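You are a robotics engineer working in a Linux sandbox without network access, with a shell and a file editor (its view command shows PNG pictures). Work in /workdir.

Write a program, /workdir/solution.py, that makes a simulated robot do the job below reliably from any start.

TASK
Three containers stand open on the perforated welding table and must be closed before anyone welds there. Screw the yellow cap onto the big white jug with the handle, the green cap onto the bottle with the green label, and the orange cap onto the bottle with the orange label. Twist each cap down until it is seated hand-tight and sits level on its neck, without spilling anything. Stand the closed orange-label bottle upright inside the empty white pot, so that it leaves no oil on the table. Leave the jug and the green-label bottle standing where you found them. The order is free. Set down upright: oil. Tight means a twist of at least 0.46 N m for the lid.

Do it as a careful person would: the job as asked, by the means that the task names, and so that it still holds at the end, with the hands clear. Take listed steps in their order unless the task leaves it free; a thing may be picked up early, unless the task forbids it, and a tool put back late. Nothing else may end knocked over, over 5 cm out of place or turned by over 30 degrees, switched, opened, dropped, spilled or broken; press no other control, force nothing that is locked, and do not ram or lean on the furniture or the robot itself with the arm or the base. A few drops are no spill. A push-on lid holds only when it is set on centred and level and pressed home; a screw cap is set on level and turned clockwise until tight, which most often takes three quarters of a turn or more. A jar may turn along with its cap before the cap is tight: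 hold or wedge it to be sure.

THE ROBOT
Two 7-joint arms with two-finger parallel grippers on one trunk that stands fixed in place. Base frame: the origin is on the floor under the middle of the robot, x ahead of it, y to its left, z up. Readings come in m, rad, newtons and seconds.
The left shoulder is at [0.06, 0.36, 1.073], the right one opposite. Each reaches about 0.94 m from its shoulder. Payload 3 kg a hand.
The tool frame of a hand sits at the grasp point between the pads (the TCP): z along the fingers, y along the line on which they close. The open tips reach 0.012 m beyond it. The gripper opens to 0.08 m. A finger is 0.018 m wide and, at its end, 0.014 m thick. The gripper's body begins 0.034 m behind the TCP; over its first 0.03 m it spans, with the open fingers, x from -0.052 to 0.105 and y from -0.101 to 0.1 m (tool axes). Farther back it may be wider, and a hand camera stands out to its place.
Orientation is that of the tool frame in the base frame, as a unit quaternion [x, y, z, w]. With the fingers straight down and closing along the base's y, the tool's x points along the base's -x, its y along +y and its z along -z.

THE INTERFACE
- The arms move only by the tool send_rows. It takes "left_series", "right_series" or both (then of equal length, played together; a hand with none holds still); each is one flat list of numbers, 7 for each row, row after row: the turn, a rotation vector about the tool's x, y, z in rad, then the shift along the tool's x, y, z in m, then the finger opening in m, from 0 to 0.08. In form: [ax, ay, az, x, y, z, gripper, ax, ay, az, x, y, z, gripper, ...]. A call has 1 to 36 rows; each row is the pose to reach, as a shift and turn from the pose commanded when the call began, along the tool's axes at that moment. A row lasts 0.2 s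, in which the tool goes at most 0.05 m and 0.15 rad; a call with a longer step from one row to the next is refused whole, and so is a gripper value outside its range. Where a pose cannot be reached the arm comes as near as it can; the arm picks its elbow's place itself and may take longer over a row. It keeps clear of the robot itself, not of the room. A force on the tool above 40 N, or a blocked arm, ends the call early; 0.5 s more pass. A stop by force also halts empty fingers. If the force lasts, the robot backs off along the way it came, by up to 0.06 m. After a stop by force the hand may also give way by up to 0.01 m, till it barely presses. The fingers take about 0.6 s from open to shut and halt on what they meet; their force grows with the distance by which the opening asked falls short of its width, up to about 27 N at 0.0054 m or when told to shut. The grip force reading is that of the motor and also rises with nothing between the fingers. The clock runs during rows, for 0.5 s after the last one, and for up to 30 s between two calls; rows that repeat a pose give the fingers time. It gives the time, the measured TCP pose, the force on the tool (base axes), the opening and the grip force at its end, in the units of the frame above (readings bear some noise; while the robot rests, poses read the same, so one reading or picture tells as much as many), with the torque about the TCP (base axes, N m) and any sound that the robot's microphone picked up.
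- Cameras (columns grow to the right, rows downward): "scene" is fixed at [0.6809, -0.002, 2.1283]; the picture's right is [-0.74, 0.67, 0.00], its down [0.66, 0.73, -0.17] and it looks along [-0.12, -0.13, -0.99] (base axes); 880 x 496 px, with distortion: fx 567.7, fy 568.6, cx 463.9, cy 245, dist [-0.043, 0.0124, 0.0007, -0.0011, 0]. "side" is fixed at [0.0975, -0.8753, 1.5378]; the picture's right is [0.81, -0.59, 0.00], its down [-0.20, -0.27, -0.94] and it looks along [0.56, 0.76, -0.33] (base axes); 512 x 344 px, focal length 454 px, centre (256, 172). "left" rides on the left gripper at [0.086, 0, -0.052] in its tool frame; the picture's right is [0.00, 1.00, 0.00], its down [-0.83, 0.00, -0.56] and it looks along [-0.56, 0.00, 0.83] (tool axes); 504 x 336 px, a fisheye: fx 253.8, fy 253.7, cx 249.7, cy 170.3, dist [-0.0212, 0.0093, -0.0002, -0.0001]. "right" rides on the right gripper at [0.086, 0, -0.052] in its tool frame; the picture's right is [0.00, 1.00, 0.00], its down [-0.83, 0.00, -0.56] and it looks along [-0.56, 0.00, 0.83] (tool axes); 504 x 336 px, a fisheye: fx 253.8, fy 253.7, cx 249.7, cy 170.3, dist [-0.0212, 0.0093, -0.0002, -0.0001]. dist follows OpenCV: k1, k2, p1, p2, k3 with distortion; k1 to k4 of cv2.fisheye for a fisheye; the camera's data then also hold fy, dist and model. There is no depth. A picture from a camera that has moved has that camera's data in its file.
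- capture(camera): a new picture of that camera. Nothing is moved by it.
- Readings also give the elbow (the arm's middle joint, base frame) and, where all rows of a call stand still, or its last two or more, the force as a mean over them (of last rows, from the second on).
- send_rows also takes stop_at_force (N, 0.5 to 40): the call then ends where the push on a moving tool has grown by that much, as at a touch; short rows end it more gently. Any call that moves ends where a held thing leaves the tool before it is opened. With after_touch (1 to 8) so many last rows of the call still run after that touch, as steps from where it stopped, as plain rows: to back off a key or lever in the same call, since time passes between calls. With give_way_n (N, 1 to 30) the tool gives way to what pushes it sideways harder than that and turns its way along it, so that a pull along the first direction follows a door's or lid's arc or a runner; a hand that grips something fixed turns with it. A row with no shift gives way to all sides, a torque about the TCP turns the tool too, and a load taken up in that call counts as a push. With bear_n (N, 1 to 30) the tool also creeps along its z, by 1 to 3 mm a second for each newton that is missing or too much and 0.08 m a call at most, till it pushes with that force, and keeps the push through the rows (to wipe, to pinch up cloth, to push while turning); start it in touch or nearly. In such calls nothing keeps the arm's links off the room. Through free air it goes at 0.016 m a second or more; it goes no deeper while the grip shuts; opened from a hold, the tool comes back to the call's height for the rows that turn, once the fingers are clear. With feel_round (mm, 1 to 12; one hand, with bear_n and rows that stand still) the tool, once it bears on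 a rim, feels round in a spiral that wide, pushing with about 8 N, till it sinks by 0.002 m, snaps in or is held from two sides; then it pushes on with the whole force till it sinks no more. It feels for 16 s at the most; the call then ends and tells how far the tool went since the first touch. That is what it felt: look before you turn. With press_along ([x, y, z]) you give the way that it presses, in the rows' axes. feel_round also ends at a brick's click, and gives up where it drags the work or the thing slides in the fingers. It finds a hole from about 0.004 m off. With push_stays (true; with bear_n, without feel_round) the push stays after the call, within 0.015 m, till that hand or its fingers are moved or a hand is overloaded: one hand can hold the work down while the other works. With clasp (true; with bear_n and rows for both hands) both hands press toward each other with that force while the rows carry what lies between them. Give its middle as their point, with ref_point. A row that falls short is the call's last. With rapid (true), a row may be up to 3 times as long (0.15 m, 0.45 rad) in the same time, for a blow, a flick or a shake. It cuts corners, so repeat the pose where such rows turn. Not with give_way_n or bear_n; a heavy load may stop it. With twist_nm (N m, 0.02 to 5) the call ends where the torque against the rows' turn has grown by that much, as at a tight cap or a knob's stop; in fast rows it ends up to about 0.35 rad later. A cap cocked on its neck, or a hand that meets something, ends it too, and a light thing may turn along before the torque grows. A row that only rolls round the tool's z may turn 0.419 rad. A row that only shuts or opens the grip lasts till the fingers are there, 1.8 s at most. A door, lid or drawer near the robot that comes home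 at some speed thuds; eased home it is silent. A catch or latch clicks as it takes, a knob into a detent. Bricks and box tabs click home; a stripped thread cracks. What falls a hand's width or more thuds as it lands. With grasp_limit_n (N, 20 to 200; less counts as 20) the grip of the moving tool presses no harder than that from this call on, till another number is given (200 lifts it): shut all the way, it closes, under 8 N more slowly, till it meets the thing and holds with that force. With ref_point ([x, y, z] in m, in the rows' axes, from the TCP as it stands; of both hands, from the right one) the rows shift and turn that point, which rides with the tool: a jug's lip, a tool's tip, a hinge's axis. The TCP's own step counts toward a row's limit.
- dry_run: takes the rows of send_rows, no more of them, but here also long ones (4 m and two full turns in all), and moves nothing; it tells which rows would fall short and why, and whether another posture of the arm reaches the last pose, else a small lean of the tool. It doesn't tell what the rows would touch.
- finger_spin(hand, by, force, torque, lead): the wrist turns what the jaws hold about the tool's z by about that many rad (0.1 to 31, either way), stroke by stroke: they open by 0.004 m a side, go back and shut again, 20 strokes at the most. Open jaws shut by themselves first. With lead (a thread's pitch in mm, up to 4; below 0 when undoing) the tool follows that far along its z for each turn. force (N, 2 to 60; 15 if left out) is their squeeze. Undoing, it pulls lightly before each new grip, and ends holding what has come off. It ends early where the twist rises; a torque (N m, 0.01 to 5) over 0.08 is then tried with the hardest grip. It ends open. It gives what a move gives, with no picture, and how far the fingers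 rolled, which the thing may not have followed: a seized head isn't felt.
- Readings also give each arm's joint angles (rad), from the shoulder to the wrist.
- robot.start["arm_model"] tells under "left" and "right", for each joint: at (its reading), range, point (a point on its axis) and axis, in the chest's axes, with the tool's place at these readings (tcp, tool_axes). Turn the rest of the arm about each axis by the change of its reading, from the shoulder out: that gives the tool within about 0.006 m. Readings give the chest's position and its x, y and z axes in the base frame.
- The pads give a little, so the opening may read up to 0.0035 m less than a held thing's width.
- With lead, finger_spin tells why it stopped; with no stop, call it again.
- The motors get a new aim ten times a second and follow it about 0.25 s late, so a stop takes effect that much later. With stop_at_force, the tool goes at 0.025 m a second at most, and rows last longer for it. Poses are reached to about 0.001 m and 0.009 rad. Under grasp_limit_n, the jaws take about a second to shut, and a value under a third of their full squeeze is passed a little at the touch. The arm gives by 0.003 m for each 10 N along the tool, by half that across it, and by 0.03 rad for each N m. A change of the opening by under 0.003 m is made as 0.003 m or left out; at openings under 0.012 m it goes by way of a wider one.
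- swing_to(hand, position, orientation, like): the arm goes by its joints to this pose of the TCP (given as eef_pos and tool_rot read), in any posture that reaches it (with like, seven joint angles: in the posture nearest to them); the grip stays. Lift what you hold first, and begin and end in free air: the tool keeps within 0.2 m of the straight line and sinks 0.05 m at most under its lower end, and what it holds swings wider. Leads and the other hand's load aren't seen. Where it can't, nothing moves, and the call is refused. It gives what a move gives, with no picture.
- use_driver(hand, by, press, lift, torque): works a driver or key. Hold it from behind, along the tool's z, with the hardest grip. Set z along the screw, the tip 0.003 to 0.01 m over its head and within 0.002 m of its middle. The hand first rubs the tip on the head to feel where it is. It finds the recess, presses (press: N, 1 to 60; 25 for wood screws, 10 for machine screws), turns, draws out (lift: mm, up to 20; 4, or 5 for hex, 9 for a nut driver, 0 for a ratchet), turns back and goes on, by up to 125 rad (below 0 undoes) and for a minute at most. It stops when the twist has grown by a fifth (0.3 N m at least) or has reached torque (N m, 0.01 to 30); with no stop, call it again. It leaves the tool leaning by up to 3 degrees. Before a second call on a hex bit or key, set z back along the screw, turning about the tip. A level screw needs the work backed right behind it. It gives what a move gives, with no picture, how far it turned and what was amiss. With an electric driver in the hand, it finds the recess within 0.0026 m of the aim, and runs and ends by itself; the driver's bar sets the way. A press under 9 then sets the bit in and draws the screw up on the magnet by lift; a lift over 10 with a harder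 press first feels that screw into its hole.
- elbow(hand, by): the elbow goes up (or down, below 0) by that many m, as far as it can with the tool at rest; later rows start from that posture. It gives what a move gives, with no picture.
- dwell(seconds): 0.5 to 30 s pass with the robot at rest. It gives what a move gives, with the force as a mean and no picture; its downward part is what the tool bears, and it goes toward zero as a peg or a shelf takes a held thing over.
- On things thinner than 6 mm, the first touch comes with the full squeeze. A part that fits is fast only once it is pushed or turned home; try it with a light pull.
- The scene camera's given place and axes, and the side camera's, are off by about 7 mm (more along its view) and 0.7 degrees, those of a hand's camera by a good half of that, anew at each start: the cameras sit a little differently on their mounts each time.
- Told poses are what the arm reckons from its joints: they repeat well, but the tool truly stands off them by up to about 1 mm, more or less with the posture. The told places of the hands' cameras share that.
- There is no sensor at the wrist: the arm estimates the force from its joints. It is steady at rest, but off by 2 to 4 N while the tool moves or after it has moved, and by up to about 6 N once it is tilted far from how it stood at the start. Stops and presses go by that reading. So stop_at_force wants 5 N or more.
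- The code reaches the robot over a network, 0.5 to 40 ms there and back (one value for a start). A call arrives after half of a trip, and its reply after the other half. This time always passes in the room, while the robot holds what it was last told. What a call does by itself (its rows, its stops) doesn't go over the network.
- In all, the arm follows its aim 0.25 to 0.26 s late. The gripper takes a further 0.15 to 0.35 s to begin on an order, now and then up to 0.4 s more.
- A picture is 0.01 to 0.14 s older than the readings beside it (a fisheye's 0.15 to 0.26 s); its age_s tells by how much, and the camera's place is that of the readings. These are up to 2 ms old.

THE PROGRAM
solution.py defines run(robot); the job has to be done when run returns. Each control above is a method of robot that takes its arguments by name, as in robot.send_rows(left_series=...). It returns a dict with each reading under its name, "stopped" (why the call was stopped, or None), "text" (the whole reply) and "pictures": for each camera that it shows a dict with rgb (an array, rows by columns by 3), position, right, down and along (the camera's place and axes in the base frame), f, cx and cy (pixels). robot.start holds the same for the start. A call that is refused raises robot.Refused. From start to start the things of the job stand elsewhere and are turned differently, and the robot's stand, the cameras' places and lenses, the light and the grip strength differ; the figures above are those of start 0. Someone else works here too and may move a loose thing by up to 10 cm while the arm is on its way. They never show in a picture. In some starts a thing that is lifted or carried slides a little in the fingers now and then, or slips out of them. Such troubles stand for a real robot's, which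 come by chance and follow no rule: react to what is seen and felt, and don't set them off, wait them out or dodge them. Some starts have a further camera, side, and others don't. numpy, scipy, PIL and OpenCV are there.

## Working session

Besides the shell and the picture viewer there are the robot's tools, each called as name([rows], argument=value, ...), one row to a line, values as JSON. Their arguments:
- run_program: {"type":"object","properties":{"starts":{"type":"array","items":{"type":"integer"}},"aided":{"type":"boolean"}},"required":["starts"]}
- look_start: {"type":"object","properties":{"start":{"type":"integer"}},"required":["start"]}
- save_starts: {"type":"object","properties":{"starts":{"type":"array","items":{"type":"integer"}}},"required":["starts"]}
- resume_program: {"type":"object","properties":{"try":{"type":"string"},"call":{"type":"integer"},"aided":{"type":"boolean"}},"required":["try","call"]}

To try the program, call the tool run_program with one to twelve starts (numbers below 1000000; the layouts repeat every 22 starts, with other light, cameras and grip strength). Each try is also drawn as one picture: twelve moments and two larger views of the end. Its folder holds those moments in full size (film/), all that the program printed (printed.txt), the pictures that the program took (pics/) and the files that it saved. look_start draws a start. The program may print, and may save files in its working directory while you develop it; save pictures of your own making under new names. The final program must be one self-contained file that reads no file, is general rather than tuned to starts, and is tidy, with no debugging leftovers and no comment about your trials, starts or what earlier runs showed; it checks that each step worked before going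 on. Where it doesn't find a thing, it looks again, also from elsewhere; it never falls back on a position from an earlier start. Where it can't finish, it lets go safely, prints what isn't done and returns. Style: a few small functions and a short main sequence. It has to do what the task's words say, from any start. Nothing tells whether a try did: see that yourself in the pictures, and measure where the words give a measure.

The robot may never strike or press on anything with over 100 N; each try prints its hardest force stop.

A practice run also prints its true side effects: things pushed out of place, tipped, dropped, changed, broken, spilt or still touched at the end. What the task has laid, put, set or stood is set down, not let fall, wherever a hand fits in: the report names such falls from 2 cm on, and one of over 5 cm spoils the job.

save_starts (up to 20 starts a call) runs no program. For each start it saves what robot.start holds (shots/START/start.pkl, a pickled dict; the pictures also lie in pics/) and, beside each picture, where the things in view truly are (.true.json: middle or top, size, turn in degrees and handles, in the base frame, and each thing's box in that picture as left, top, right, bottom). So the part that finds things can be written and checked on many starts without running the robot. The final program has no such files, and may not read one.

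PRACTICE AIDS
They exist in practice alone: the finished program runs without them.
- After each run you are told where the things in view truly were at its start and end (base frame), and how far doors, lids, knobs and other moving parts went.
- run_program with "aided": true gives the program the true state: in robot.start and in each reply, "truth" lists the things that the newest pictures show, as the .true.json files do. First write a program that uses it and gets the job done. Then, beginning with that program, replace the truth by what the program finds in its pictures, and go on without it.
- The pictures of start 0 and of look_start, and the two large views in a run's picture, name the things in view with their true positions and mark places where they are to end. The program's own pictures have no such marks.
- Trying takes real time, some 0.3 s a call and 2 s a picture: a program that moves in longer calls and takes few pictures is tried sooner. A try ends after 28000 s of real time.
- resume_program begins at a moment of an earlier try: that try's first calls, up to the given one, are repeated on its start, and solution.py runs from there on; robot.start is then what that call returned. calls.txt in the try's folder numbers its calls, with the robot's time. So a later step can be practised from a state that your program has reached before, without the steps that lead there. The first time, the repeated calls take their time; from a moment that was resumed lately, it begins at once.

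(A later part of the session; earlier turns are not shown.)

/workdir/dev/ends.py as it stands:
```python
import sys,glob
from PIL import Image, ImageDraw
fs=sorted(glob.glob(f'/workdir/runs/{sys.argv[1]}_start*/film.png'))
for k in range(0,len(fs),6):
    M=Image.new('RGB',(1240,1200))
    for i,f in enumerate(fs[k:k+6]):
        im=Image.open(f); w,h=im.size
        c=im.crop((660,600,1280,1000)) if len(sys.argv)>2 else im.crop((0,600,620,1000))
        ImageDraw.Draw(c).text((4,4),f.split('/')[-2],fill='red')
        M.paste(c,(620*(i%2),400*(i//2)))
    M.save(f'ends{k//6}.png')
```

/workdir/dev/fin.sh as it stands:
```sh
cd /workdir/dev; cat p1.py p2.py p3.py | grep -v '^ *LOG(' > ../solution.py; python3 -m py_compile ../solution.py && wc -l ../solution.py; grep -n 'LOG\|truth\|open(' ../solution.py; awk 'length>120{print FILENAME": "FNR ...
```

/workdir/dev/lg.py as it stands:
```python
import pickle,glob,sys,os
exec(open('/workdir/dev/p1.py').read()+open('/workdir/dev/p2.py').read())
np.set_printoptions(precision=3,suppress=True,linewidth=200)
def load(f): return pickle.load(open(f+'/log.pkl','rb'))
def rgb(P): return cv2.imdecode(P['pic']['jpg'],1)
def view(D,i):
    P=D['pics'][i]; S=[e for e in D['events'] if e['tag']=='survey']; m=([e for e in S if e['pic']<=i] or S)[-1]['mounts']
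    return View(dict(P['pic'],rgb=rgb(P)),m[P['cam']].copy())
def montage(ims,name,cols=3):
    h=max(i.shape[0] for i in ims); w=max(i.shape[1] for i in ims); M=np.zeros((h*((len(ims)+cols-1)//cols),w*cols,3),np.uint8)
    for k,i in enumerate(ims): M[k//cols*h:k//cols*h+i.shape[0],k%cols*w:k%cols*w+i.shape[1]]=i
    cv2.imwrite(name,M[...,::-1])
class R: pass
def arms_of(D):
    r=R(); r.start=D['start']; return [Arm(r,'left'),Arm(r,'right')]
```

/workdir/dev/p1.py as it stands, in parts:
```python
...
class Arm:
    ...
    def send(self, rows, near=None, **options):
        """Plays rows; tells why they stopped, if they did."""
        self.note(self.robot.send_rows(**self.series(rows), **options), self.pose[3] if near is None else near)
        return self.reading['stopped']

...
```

```bash
cd /workdir/dev; cat > a18.py <<'E'
from lg import *
np.set_printoptions(precision=3,suppress=True,linewidth=200)
for f in sorted(glob.glob('/workdir/runs/0[23]*_start*/log.pkl')):
    if int(f.split('/')[-2][:3])<25: continue
    D=load(f[:-8])
    if 'events' not in D: continue
    E=D['events']
    for i,e in enumerate(E):
        if e['tag']=='stop' and e['why'] and 'left the tool' in e['why']:
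            ft=[x for x in E[:i] if x['tag']=='fetch']
            if not ft: continue
            ft=ft[-1]
            sv=[x for x in E[i:] if x['tag']=='survey']
            after=sv[0]['places'].get(ft['name']) if sv else None
            print(f.split('/')[-2],ft['name'],'from',ft['was'],'slip at',np.array(e['pos']),'->',after,'jug',sv[0]['places']['jug'] if sv else None,e['sound'][:30])
E
OMP_NUM_THREADS=1 python3 a18.py
```

```text
029_start108 green cap from [0.45  0.099 0.94 ] slip at [ 0.385 -0.208  1.369] -> [ 0.514 -0.108  0.94 ] jug [ 0.547 -0.376  0.94 ] 
038_start133 yellow cap from [ 0.64  -0.141  0.94 ] slip at [ 0.641 -0.142  1.217] -> [ 0.822 -0.125  0.94 ] jug [ 0.67  -0.285  0.94 ] 
039_start138 yellow cap from [ 0.591 -0.24   0.94 ] slip at [ 0.593 -0.327  1.271] -> None jug [ 0.623 -0.534  0.94 ] 
039_start141 yellow cap from [ 0.784 -0.197  0.94 ] slip at [ 0.71  -0.5    1.272] -> None jug None 
039_start152 orange-label bottle from [ 0.619 -0.008  0.94 ] slip at [ 0.619 -0.008  1.144] -> [ 0.622 -0.005  0.94 ] jug [ 0.543 -0.376  0.94 ] 
039_start152 orange-label bottle from [ 0.619 -0.008  0.94 ] slip at [0.36 0.33 1.4 ] -> [ 0.622 -0.005  0.94 ] jug [ 0.543 -0.376  0.94 ] 
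039_start156 orange-label bottle from [ 0.715 -0.215  0.94 ] slip at [ 0.651 -0.195  1.145] -> [ 0.688 -0.209  0.94 ] jug [ 0.608 -0.513  0.94 ] 
039_start156 green-label bottle from [ 0.648 -0.051  0.94 ] slip at [ 0.649 -0.051  1.164] -> [ 0.648 -0.049  0.94 ] jug [ 0.608 -0.513  0.94 ] 
039_start156 green-label bottle from [ 0.648 -0.051  0.94 ] slip at [0.36 0.33 1.4 ] -> [ 0.648 -0.049  0.94 ] jug [ 0.608 -0.513  0.94 ] 
039_start158 orange-label bottle from [ 0.653 -0.135  0.94 ] slip at [ 0.586 -0.101  1.144] -> [ 0.595 -0.103  0.94 ] jug [ 0.55  -0.435  0.94 ] 
```

run_program(starts=[222,223,224,225,226,227,228,231,232,233,234,235])

```text
start 222: the program ran to its end; ended at 747 s after 655 calls; force stops 1, the hardest at 40 N; side effects: none; picture: runs/046_start222/film.png
truly, at the start (base frame, m): grease remover jug middle [0.604, -0.509, 1.074], turned -176.0 degrees; coolant concentrate bottle middle [0.648, -0.05, 1.039], turned 144.0 degrees; gear oil bottle middle [0.715, -0.214, 1.029], turned 180.0 degrees; drip pot top [0.622, 0.135, 0.944], turned 173.0 degrees; lid middle [0.55, -0.05, 0.948], turned -90.0 degrees
truly, at the end (base frame, m): grease remover jug middle [0.608, -0.508, 1.074], turned -172.0 degrees; coolant concentrate bottle middle [0.648, -0.051, 1.039], turned 143.0 degrees; gear oil bottle middle [0.622, 0.137, 1.033], turned 179.0 degrees; lid middle [0.608, -0.508, 1.2], turned 6.0 degrees; lid middle [0.622, 0.137, 1.118], turned 4.0 degrees
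Setback: the right hand was stopped while it turned
The orange-label bottle is closed with 0.69 N m.
The green-label bottle is closed with 0.69 N m.
The jug is closed with 0.65 N m.

start 223: the program ran to its end; ended at 597 s after 509 calls; force stops 0; side effects: none; picture: runs/046_start223/film.png
truly, at the start (base frame, m): grease remover jug middle [0.551, -0.526, 1.074], turned -159.0 degrees; coolant concentrate bottle middle [0.715, 0.039, 1.039], turned -14.0 degrees; gear oil bottle middle [0.608, -0.081, 1.029], turned -165.0 degrees; drip pot top [0.495, 0.138, 0.944], turned 138.0 degrees
truly, at the end (base frame, m): grease remover jug middle [0.551, -0.526, 1.074], turned -159.0 degrees; coolant concentrate bottle middle [0.714, 0.038, 1.039], turned -14.0 degrees; gear oil bottle middle [0.493, 0.136, 1.033], turned -163.0 degrees; lid middle [0.551, -0.526, 1.201], turned 1.0 degrees; lid middle [0.493, 0.136, 1.118], turned 5.0 degrees
The jug is closed with 0.65 N m.
The orange-label bottle is closed with 0.67 N m.
The green-label bottle is closed with 0.70 N m.

start 224: the program ran to its end; ended at 578 s after 496 calls; force stops 0; side effects: none; picture: runs/046_start224/film.png
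truly, at the start (base frame, m): grease remover jug middle [0.552, -0.434, 1.074], turned -33.0 degrees; coolant concentrate bottle middle [0.693, 0.038, 1.039], turned 101.0 degrees; gear oil bottle middle [0.654, -0.135, 1.029], turned 179.0 degrees; drip pot top [0.536, 0.189, 0.944], turned -174.0 degrees; lid middle [0.5, 0.05, 0.948], turned -90.0 degrees; drip pot middle [0.536, 0.189, 0.975], turned -174.0 degrees; lid middle [0.5, -0.07, 0.948], turned -90.0 degrees
truly, at the end (base frame, m): grease remover jug middle [0.551, -0.434, 1.074], turned -37.0 degrees; coolant concentrate bottle middle [0.693, 0.036, 1.039], turned 101.0 degrees; gear oil bottle middle [0.534, 0.189, 1.033], turned -179.0 degrees; drip pot top [0.536, 0.189, 0.944], turned -174.0 degrees; lid middle [0.551, -0.434, 1.201], turned 2.0 degrees; lid middle [0.534, 0.189, 1.118], turned 2.0 degrees
The jug is closed with 0.64 N m.
The orange-label bottle is closed with 0.85 N m.
The green-label bottle is closed with 0.65 N m.

start 225: the program ran to its end; ended at 622 s after 528 calls; force stops 0; side effects: none; picture: runs/046_start225/film.png
truly, at the start (base frame, m): grease remover jug middle [0.575, -0.492, 1.074], turned -125.0 degrees; coolant concentrate bottle middle [0.592, -0.013, 1.039], turned -157.0 degrees; gear oil bottle middle [0.715, 0.01, 1.029], turned -168.0 degrees; drip pot top [0.554, 0.264, 0.944], turned 104.0 degrees
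truly, at the end (base frame, m): grease remover jug middle [0.572, -0.491, 1.074], turned -136.0 degrees; coolant concentrate bottle middle [0.594, -0.013, 1.039], turned -156.0 degrees; gear oil bottle middle [0.55, 0.267, 1.033], turned -166.0 degrees; drip pot top [0.554, 0.264, 0.944], turned 104.0 degrees; lid middle [0.572, -0.491, 1.201], turned -5.0 degrees; lid middle [0.55, 0.267, 1.118], turned 11.0 degrees
truly, parts that move: gas flow knob turns from 0 (shut) to 160 (open) degrees: 80 at the start, 80 to 80 on the way, 80 at the end
The jug is closed with 0.59 N m.
The orange-label bottle is closed with 0.64 N m.
The green-label bottle is closed with 0.61 N m.

start 226: the program ran to its end; ended at 802 s after 684 calls; force stops 1, the hardest at 40 N; side effects: none; picture: runs/046_start226/film.png
truly, at the start (base frame, m): grease remover jug middle [0.622, -0.535, 1.074], turned 44.0 degrees; coolant concentrate bottle middle [0.759, 0.069, 1.039], turned 60.0 degrees; gear oil bottle middle [0.727, -0.092, 1.029], turned 13.0 degrees; drip pot top [0.592, 0.219, 0.944], turned 174.0 degrees
truly, at the end (base frame, m): grease remover jug middle [0.618, -0.535, 1.074], turned 44.0 degrees; coolant concentrate bottle middle [0.761, 0.07, 1.039], turned 60.0 degrees; gear oil bottle middle [0.594, 0.219, 1.033], turned 16.0 degrees; lid middle [0.594, 0.219, 1.118], turned 3.0 degrees; lid middle [0.618, -0.535, 1.2], turned -2.0 degrees
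Setback: the right hand was stopped while it turned
The orange-label bottle is closed with 0.84 N m.
The green-label bottle is closed with 0.69 N m.
The jug is closed with 0.70 N m.

start 227: the program ran to its end; ended at 590 s after 496 calls; force stops 0; side effects: none; picture: runs/046_start227/film.png
truly, at the start (base frame, m): grease remover jug middle [0.482, -0.512, 1.074], turned -99.0 degrees; coolant concentrate bottle middle [0.44, 0.082, 1.039], turned -1.0 degrees; gear oil bottle middle [0.619, -0.162, 1.029], turned -104.0 degrees; drip pot top [0.454, 0.23, 0.944], turned -18.0 degrees
truly, at the end (base frame, m): grease remover jug middle [0.477, -0.516, 1.074], turned -106.0 degrees; coolant concentrate bottle middle [0.439, 0.081, 1.039], turned -1.0 degrees; gear oil bottle middle [0.454, 0.229, 1.033], turned -105.0 degrees; lid middle [0.477, -0.516, 1.201], turned -14.0 degrees; lid middle [0.454, 0.229, 1.118], turned 6.0 degrees; lid middle [0.439, 0.081, 1.133], turned 0.0 degrees
truly, parts that move: gas flow knob turns from 0 (shut) to 160 (open) degrees: 80 at the start, 80 to 80 on the way, 80 at the end
The jug is closed with 0.66 N m.
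The orange-label bottle is closed with 0.59 N m.
The green-label bottle is closed with 0.65 N m.

start 228: the program ran to its end; ended at 650 s after 569 calls; force stops 0; side effects: none; picture: runs/046_start228/film.png
truly, at the start (base frame, m): grease remover jug middle [0.689, -0.389, 1.074], turned 92.0 degrees; coolant concentrate bottle middle [0.733, 0.168, 1.039], turned -34.0 degrees; gear oil bottle middle [0.662, -0.169, 1.029], turned -3.0 degrees; drip pot top [0.584, 0.372, 0.944], turned -99.0 degrees
truly, at the end (base frame, m): grease remover jug middle [0.687, -0.39, 1.074], turned 85.0 degrees; coolant concentrate bottle middle [0.733, 0.17, 1.039], turned -33.0 degrees; gear oil bottle middle [0.581, 0.376, 1.033], turned -3.0 degrees; drip pot top [0.584, 0.372, 0.944], turned -98.0 degrees; lid middle [0.581, 0.376, 1.118], turned 7.0 degrees; lid middle [0.687, -0.39, 1.201], turned 0.0 degrees
truly, parts that move: gas flow knob turns from 0 (shut) to 160 (open) degrees: 80 at the start, 80 to 80 on the way, 80 at the end
The jug is closed with 0.66 N m.
The orange-label bottle is closed with 0.72 N m.
The green-label bottle is closed with 0.77 N m.

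start 231: the program ran to its end; ended at 704 s after 638 calls; force stops 0; side effects: none; picture: runs/046_start231/film.png
truly, at the start (base frame, m): grease remover jug middle [0.608, -0.332, 1.074], turned 32.0 degrees; coolant concentrate bottle middle [0.498, 0.28, 1.039], turned -106.0 degrees; gear oil bottle middle [0.683, 0.061, 1.029], turned 78.0 degrees; drip pot top [0.657, 0.336, 0.944], turned -143.0 degrees
truly, at the end (base frame, m): grease remover jug middle [0.605, -0.33, 1.074], turned 19.0 degrees; coolant concentrate bottle middle [0.497, 0.281, 1.039], turned -104.0 degrees; gear oil bottle middle [0.655, 0.337, 1.033], turned 78.0 degrees; drip pot top [0.657, 0.336, 0.944], turned -143.0 degrees; lid middle [0.497, 0.281, 1.133], turned 0.0 degrees; lid middle [0.605, -0.33, 1.201], turned -18.0 degrees; lid middle [0.655, 0.337, 1.118], turned -3.0 degrees
The jug is closed with 0.63 N m.
Setback: the left arm did not get through: stopped in row 5 (left hand): the held thing left the tool; the commanded pose is now the measured one
The green-label bottle is closed with 0.58 N m.
The orange-label bottle is closed with 0.64 N m.

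start 232: the program ran to its end; ended at 746 s after 687 calls; force stops 0; side effects: none; picture: runs/046_start232/film.png
truly, at the start (base frame, m): grease remover jug middle [0.656, -0.465, 1.074], turned -62.0 degrees; coolant concentrate bottle middle [0.796, 0.139, 1.039], turned -87.0 degrees; gear oil bottle middle [0.73, -0.094, 1.029], turned -62.0 degrees; drip pot top [0.603, 0.263, 0.944], turned -91.0 degrees
truly, at the end (base frame, m): grease remover jug middle [0.657, -0.464, 1.074], turned -65.0 degrees; coolant concentrate bottle middle [0.798, 0.139, 1.039], turned -76.0 degrees; gear oil bottle middle [0.602, 0.263, 1.033], turned -63.0 degrees; lid middle [0.602, 0.263, 1.117], turned 1.0 degrees; lid middle [0.657, -0.464, 1.2], turned -3.0 degrees
The jug is closed with 0.70 N m.
The orange-label bottle is closed with 0.76 N m.
Setback: the green-label bottle did not come down all the way
The green-label bottle is closed with 0.71 N m.

start 233: the program ran to its end; ended at 653 s after 566 calls; force stops 0; side effects: none; picture: runs/046_start233/film.png
truly, at the start (base frame, m): grease remover jug middle [0.497, -0.372, 1.074], turned -118.0 degrees; coolant concentrate bottle middle [0.714, 0.276, 1.039], turned -84.0 degrees; gear oil bottle middle [0.607, 0.064, 1.029], turned 130.0 degrees; drip pot top [0.52, 0.442, 0.944], turned 67.0 degrees
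truly, at the end (base frame, m): grease remover jug middle [0.497, -0.372, 1.074], turned -123.0 degrees; coolant concentrate bottle middle [0.711, 0.275, 1.039], turned -88.0 degrees; gear oil bottle middle [0.517, 0.442, 1.033], turned 130.0 degrees; drip pot top [0.52, 0.442, 0.944], turned 67.0 degrees; lid middle [0.497, -0.372, 1.2], turned -5.0 degrees; lid middle [0.517, 0.442, 1.118], turned 1.0 degrees; lid middle [0.711, 0.275, 1.133], turned -4.0 degrees
truly, parts that move: gas flow knob turns from 0 (shut) to 160 (open) degrees: 80 at the start, 80 to 80 on the way, 80 at the end
The jug is closed with 0.70 N m.
The orange-label bottle is closed with 0.72 N m.
The green-label bottle is closed with 0.66 N m.

start 234: the program ran to its end; ended at 590 s after 528 calls; force stops 0; side effects: none; picture: runs/046_start234/film.png
truly, at the start (base frame, m): grease remover jug middle [0.539, -0.535, 1.074], turned 12.0 degrees; coolant concentrate bottle middle [0.618, 0.085, 1.039], turned 128.0 degrees; gear oil bottle middle [0.56, -0.062, 1.029], turned -47.0 degrees; drip pot top [0.607, 0.365, 0.944], turned -57.0 degrees
truly, at the end (base frame, m): grease remover jug middle [0.539, -0.535, 1.074], turned 6.0 degrees; coolant concentrate bottle middle [0.619, 0.086, 1.039], turned 125.0 degrees; gear oil bottle middle [0.606, 0.367, 1.033], turned -48.0 degrees; lid middle [0.539, -0.535, 1.201], turned -9.0 degrees; lid middle [0.606, 0.367, 1.117], turned 0.0 degrees; lid middle [0.619, 0.086, 1.133], turned 1.0 degrees
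truly, parts that move: gas flow knob turns from 0 (shut) to 160 (open) degrees: 80 at the start, 80 to 80 on the way, 80 at the end
The jug is closed with 0.66 N m.
The orange-label bottle is closed with 0.69 N m.
The green-label bottle is closed with 0.73 N m.

start 235: the program ran to its end; ended at 648 s after 573 calls; force stops 0; side effects: none; picture: runs/046_start235/film.png
truly, at the start (base frame, m): grease remover jug middle [0.637, -0.579, 1.074], turned -32.0 degrees; coolant concentrate bottle middle [0.643, -0.028, 1.039], turned 167.0 degrees; gear oil bottle middle [0.776, -0.019, 1.029], turned 114.0 degrees; drip pot top [0.496, 0.152, 0.944], turned -96.0 degrees; drip pot middle [0.496, 0.152, 0.975], turned -96.0 degrees
truly, at the end (base frame, m): grease remover jug middle [0.639, -0.579, 1.074], turned -33.0 degrees; coolant concentrate bottle middle [0.64, -0.028, 1.039], turned 165.0 degrees; gear oil bottle middle [0.491, 0.151, 1.033], turned 114.0 degrees; lid middle [0.491, 0.151, 1.117], turned 3.0 degrees; lid middle [0.639, -0.579, 1.2], turned -2.0 degrees
The jug is closed with 0.65 N m.
The orange-label bottle is closed with 0.72 N m.
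The green-label bottle is closed with 0.62 N m.
```

```bash
cd /workdir/dev; python3 ends.py 046; for s in 222 226; do cd /workdir/runs/046_start$s; awk '$2>75 && $2<165' calls.txt | awk '{printf "%s:%s:%s  ", $1,$2,$4} END{print "\n"}' | sed 's/send_rows/s/g'; done
```

```text
58:75.6:s  59:76.3:s  60:77.3:dwell  61:77.3:capture  62:78.3:s  63:79.9:s  64:80.6:s  65:81.3:s  66:82.0:s  67:82.7:s  68:83.4:s  69:84.2:s  70:84.9:s  71:85.6:s  72:87.7:s  73:88.4:s  74:90.0:s  75:92.9:s  76:93.7:s  77:94.4:s  78:95.1:s  79:95.8:s  80:96.5:s  81:97.2:s  82:97.9:s  83:98.7:s  84:99.4:s  85:100.1:s  86:100.8:s  87:101.5:s  88:102.2:s  89:102.9:s  90:103.7:s  91:104.4:s  92:105.1:s  93:105.8:s  94:106.5:s  95:107.2:s  96:108.0:s  97:108.7:s  98:110.2:s  99:112.7:s  100:115.2:s  101:115.9:s  102:117.6:s  103:120.5:s  104:121.2:s  105:121.9:s  106:122.6:s  107:123.3:s  108:124.0:s  109:124.8:s  110:125.5:s  111:126.2:s  112:126.9:s  113:127.6:s  114:128.3:s  115:129.1:s  116:129.8:s  117:130.5:s  118:131.2:s  119:131.9:s  120:132.6:s  121:133.3:s  122:134.1:s  123:134.9:s  124:135.6:s  125:136.3:s  126:137.2:s  127:138.2:dwell  128:138.9:s  129:139.9:dwell  130:141.0:s  131:145.2:s  132:145.9:s  133:146.6:s  134:147.3:s  135:150.6:s  136:150.6:capture  137:151.7:dwell  138:151.7:capture  139:154.0:s  140:155.1:dwell  141:155.1:capture  142:157.6:s  143:158.6:dwell  144:158.6:capture  145:161.6:s  146:162.6:dwell  147:162.6:capture  

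58:77.6:s  59:79.1:s  60:80.2:dwell  61:80.2:capture  62:81.1:s  63:82.7:s  64:83.5:s  65:84.2:s  66:84.9:s  67:85.7:s  68:86.4:s  69:87.2:s  70:87.9:s  71:88.6:s  72:90.8:s  73:91.5:s  74:93.1:s  75:96.1:s  76:96.8:s  77:97.5:s  78:98.3:s  79:99.0:s  80:99.8:s  81:100.5:s  82:101.2:s  83:102.0:s  84:102.7:s  85:103.4:s  86:104.2:s  87:104.9:s  88:105.6:s  89:106.4:s  90:107.1:s  91:107.8:s  92:108.6:s  93:109.3:s  94:110.0:s  95:110.8:s  96:111.5:s  97:112.2:s  98:114.2:s  99:116.9:s  100:119.4:s  101:120.1:s  102:121.8:s  103:124.7:s  104:125.4:s  105:126.2:s  106:126.9:s  107:127.7:s  108:128.4:s  109:129.1:s  110:129.8:s  111:130.6:s  112:131.3:s  113:132.1:s  114:132.8:s  115:133.5:s  116:134.3:s  117:135.0:s  118:135.7:s  119:136.5:s  120:137.2:s  121:137.9:s  122:138.7:s  123:139.4:s  124:140.2:s  125:141.0:s  126:141.7:s  127:142.4:s  128:143.2:s  129:144.0:s  130:145.0:dwell  131:145.8:s  132:146.8:dwell  133:147.9:s  134:152.3:s  135:153.0:s  136:153.7:s  137:154.5:s  138:157.6:s  139:157.6:capture  140:158.7:dwell  141:158.8:capture  142:161.1:s  143:162.2:dwell  144:162.2:capture  145:164.8:s  
```

View /workdir/dev/ends0.png

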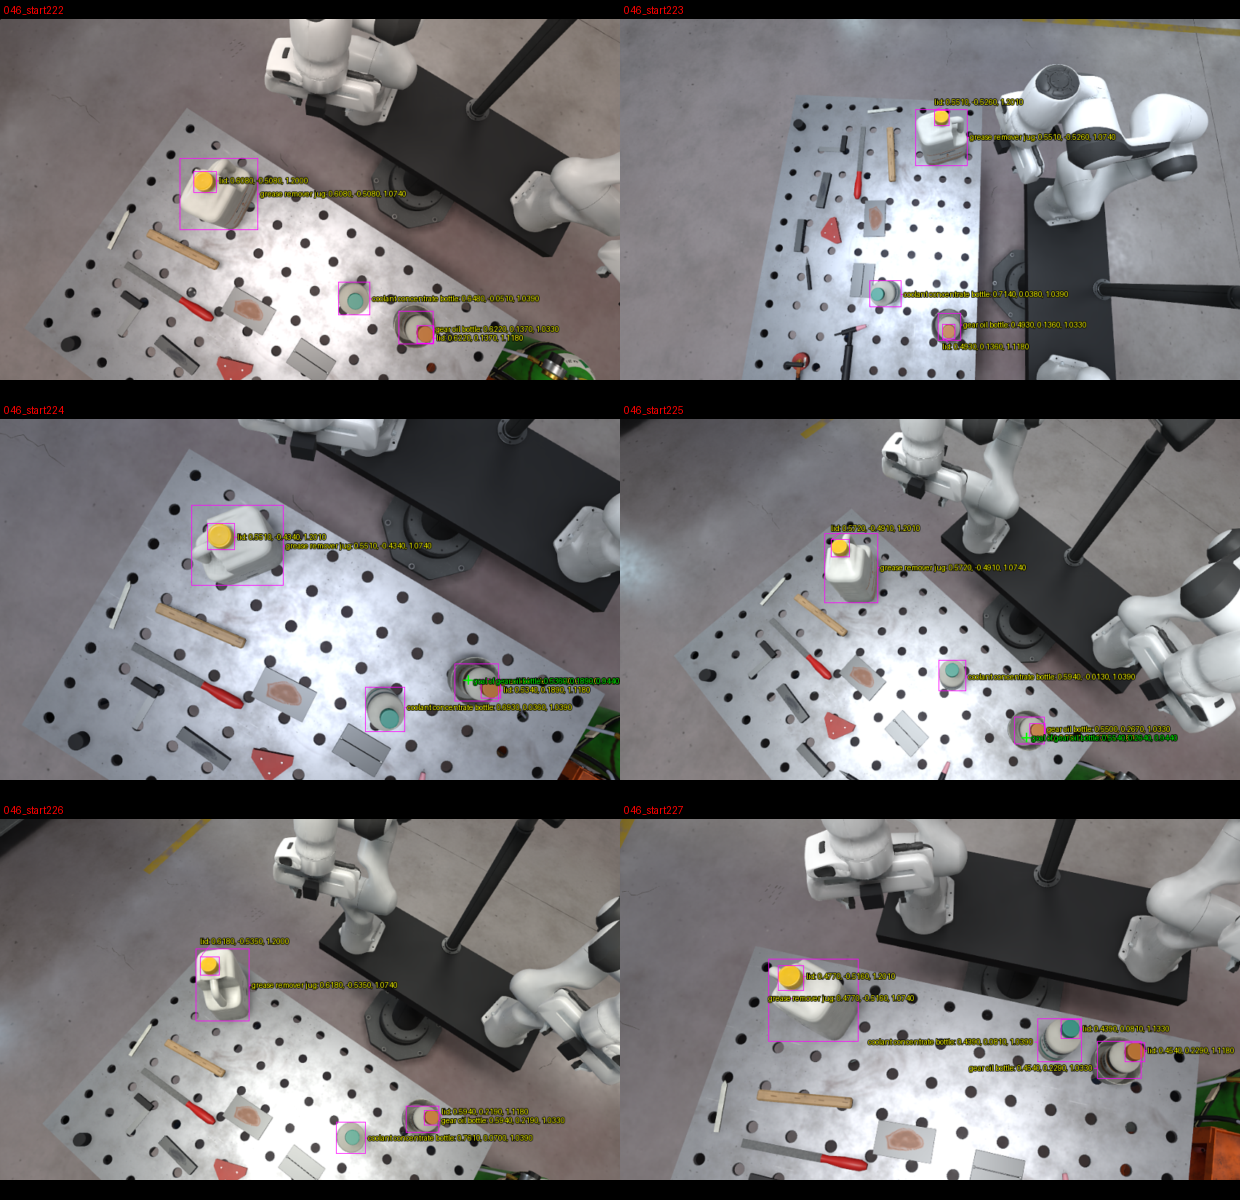

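View /workdir/dev/ends1.png

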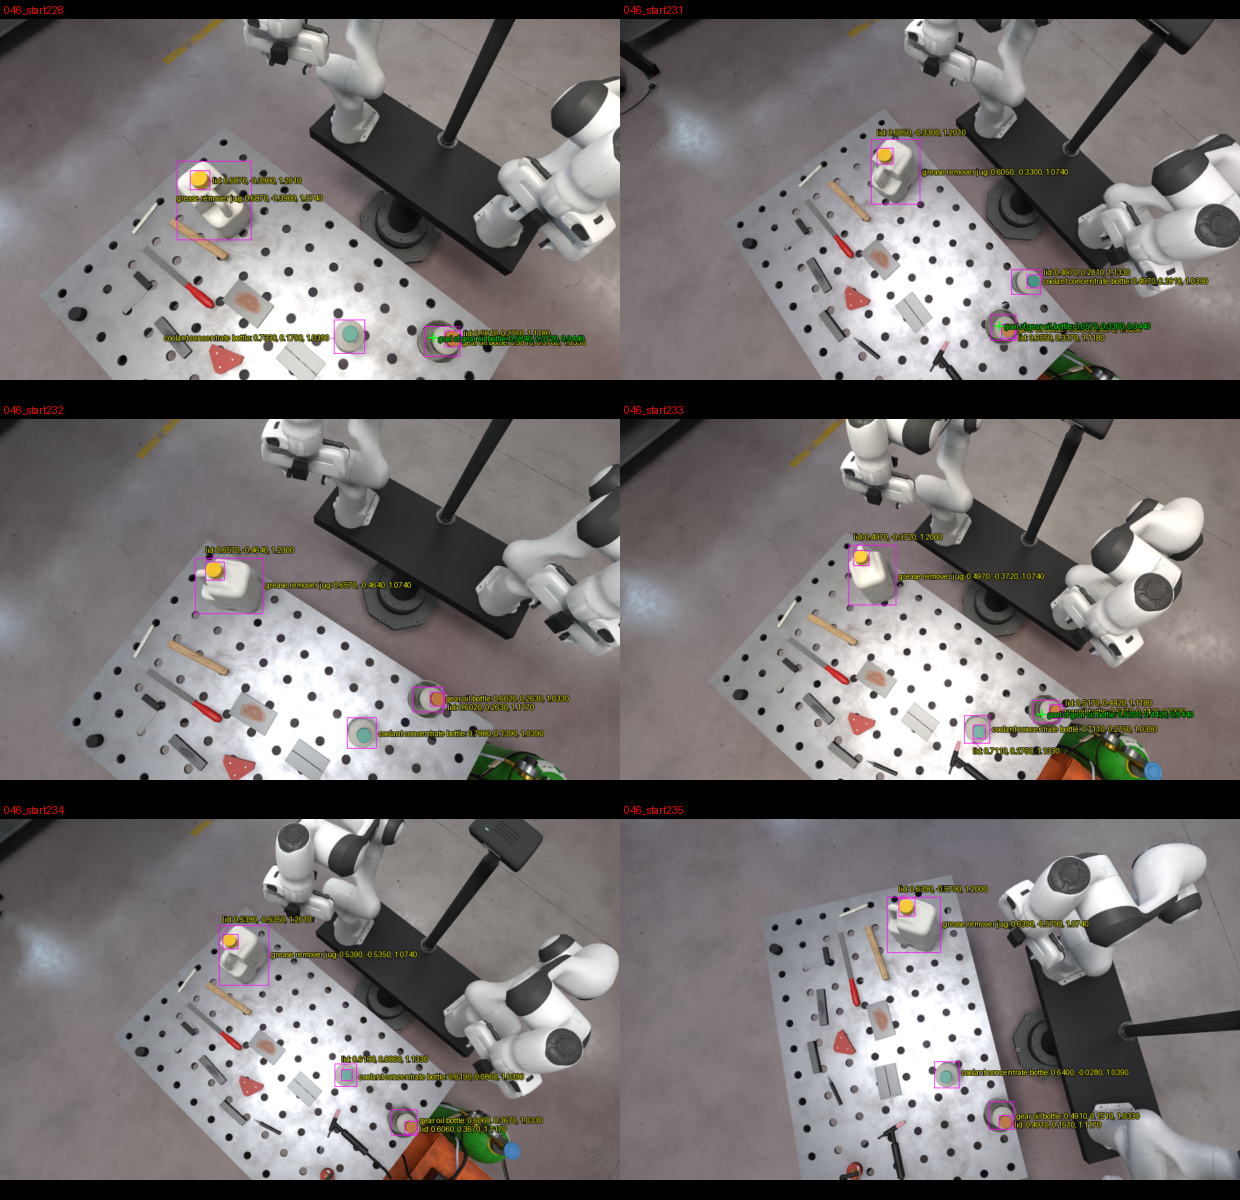

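```bash
cd /workdir; cat > solution.py <<'E'
def run(robot):
    r=robot.start
    print(r['time_s'],r['right_eef_pos'],r['right_tool_rot'],r['right_contact_force'],r['right_wrist_torque'],r['right_joint angles'],r['stopped'])
    print(r['text'][-600:])
    r=robot.dwell(seconds=0.5)
E
```

```text
(no output)
```

resume_program(try="046_start222", call=125, aided=true)

```text
start 222: the program ran to its end; ended at 137 s after 1 calls; force stops 0; side effects: jug with cap/cap is still touched; picture: runs/047_start222/film.png
truly, at the start (base frame, m): grease remover jug middle [0.604, -0.509, 1.074], turned -176.0 degrees; coolant concentrate bottle middle [0.648, -0.05, 1.039], turned 144.0 degrees; gear oil bottle middle [0.715, -0.214, 1.029], turned 180.0 degrees; drip pot top [0.622, 0.135, 0.944], turned 173.0 degrees; lid middle [0.55, -0.05, 0.948], turned -90.0 degrees
truly, at the end (base frame, m): grease remover jug middle [0.605, -0.507, 1.074], turned -178.0 degrees; coolant concentrate bottle middle [0.648, -0.05, 1.039], turned 144.0 degrees; gear oil bottle middle [0.715, -0.214, 1.029], turned 180.0 degrees; drip pot top [0.622, 0.135, 0.944], turned 173.0 degrees; lid middle [0.605, -0.508, 1.2], turned 4.0 degrees; steel wire brush middle [0.804, -0.533, 0.959], turned -82.0 degrees; hand file middle [0.928, -0.504, 0.949], turned -87.0 degrees; steel plate middle [0.846, -0.278, 0.944], turned -86.0 degrees; lid middle [0.55, -0.17, 0.948], turned -90.0 degrees; soapstone marker middle [0.865, -0.738, 0.942], turned -80.0 degrees
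136.3 [0.6038, -0.5077, 1.2085] [0.051, 0.999, -0.001, 0.009] [-1.5, 1.8, 30.7] [-0.04, 0.01, 0.67] [0.133, -0.005, -0.398, 1.726, 0.0, 1.403, -0.162] None
 [0.234, -0.677, -0.079, 1.85, -0.026, 1.85, -0.187]
left_elbow: [-0.0691, 0.397, 1.3712]
right_eef_pos: [0.6038, -0.5077, 1.2085]
right_tool_rot: [0.051, 0.999, -0.001, 0.009]
right_contact_force: [-1.5, 1.8, 30.7]
right_wrist_torque: [-0.04, 0.01, 0.67]
right_gripper_width: 0.0469
right_grasp_force: 37.5
right_joint angles: [0.133, -0.005, -0.398, 1.726, 0.0, 1.403, -0.162]
right_elbow: [0.138, -0.3819, 1.389]
right joints allow a turn about the tool's z of: [2.094, -3.491]
chest position: [-0.0005, 0.0007, 1.0732]
chest axes: [[1.0, 0.0, 0.0006], [0.0, 1.0, -0.0006], [-0.0006, 0.0006, 1.0]]
```

resume_program(try="046_start222", call=126, aided=true)

```text
start 222: the program ran to its end; ended at 138 s after 1 calls; force stops 1, the hardest at 40 N; side effects: jug with cap/cap is still touched; picture: runs/048_start222/film.png
truly, at the start (base frame, m): grease remover jug middle [0.604, -0.509, 1.074], turned -176.0 degrees; coolant concentrate bottle middle [0.648, -0.05, 1.039], turned 144.0 degrees; gear oil bottle middle [0.715, -0.214, 1.029], turned 180.0 degrees; drip pot top [0.622, 0.135, 0.944], turned 173.0 degrees; lid middle [0.55, -0.05, 0.948], turned -90.0 degrees
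truly, at the end (base frame, m): grease remover jug middle [0.605, -0.508, 1.074], turned 178.0 degrees; coolant concentrate bottle middle [0.648, -0.05, 1.039], turned 144.0 degrees; gear oil bottle middle [0.715, -0.214, 1.029], turned 180.0 degrees; drip pot top [0.622, 0.135, 0.944], turned 173.0 degrees; lid middle [0.605, -0.508, 1.2], turned -3.0 degrees; steel wire brush middle [0.804, -0.533, 0.959], turned -82.0 degrees; hand file middle [0.928, -0.504, 0.949], turned -87.0 degrees; steel plate middle [0.846, -0.278, 0.944], turned -86.0 degrees; lid middle [0.55, -0.17, 0.948], turned -90.0 degrees; soapstone marker middle [0.865, -0.738, 0.942], turned -80.0 degrees
137.2 [0.6039, -0.5085, 1.2085] [0.106, 0.994, -0.002, 0.01] [-1.1, -0.6, 2.1] [0.09, 0.09, -0.11] [0.129, -0.01, -0.394, 1.731, -0.003, 1.398, -0.051] stopped in row 1 (right hand): the force on the tool passed its limit at 40 N (the readings are from after the stop); the commanded pose is now the measured one
[-1.1, -0.6, 2.1]
right_wrist_torque: [0.09, 0.09, -0.11]
right_gripper_width: 0.0469
right_grasp_force: 37.5
right_joint angles: [0.129, -0.01, -0.394, 1.731, -0.003, 1.398, -0.051]
right_elbow: [0.137, -0.3819, 1.39]
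right joints allow a turn about the tool's z of: [2.094, -3.491]
chest position: [-0.0001, 0.0005, 1.073]
chest axes: [[1.0, 0.0, 0.0002], [0.0, 1.0, -0.0003], [-0.0002, 0.0003, 1.0]]
stops so far: 1, the hardest at 40 N
stopped in row 1 (right hand): the force on the tool passed its limit at 40 N (the readings are from after the stop); the commanded pose is now the measured one
```

```bash
cd /workdir/dev; sh fin.sh; cmp ../solution.py ../runs/046_start235/solution.py && cmp ../solution.py ../runs/044_start212/solution.py && echo identical; cd /workdir; grep -n -i 'debug\|trial\|pickle\|imwrite\|start [0-9]\|TODO' solution.py; grep -n '^import\|^from\|print(' solution.py; python3 -c "import solution; print(callable(solution.run))"; cat runs/04[46]_start*/printed.txt | sed 's/[0-9]\.[0-9]*/X/' | cut -c1-110 | sort | uniq -c; cat runs/04[46]_start*/printed.txt | grep -o '0\.[0-9]*' | sort | sed -n '1p;$p'
```

```text
1018 ../solution.py
identical
2:from contextlib import suppress
3:from dataclasses import dataclass, replace
4:from itertools import product
6:import cv2
7:import numpy as np
8:from scipy.interpolate import interp1d
9:from scipy.optimize import least_squares
10:from scipy.spatial import Delaunay
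11:from scipy.spatial.transform import Rotation
933:    print(f'The {vessel.name} is closed with {torque:.2f} N m.')
1014:            print('Setback:', setback)
1018:            print(f'Not done: the {vessel.name} {shortcoming(bench, vessel)}.')
True
      1 Setback: the green-label bottle did not come down all the way
      1 Setback: the left arm did not get through: stopped in row 5 (left hand): the held thing left the tool; the com
      1 Setback: the right arm did not get through: stopped in row 4 (right hand): the held thing left the tool; the c
      3 Setback: the right hand was stopped while it turned
      1 Setback: there is no free way to close the jug
     24 The green-label bottle is closed with X N m.
     24 The jug is closed with X N m.
     24 The orange-label bottle is closed with X N m.
0.58
0.85
```

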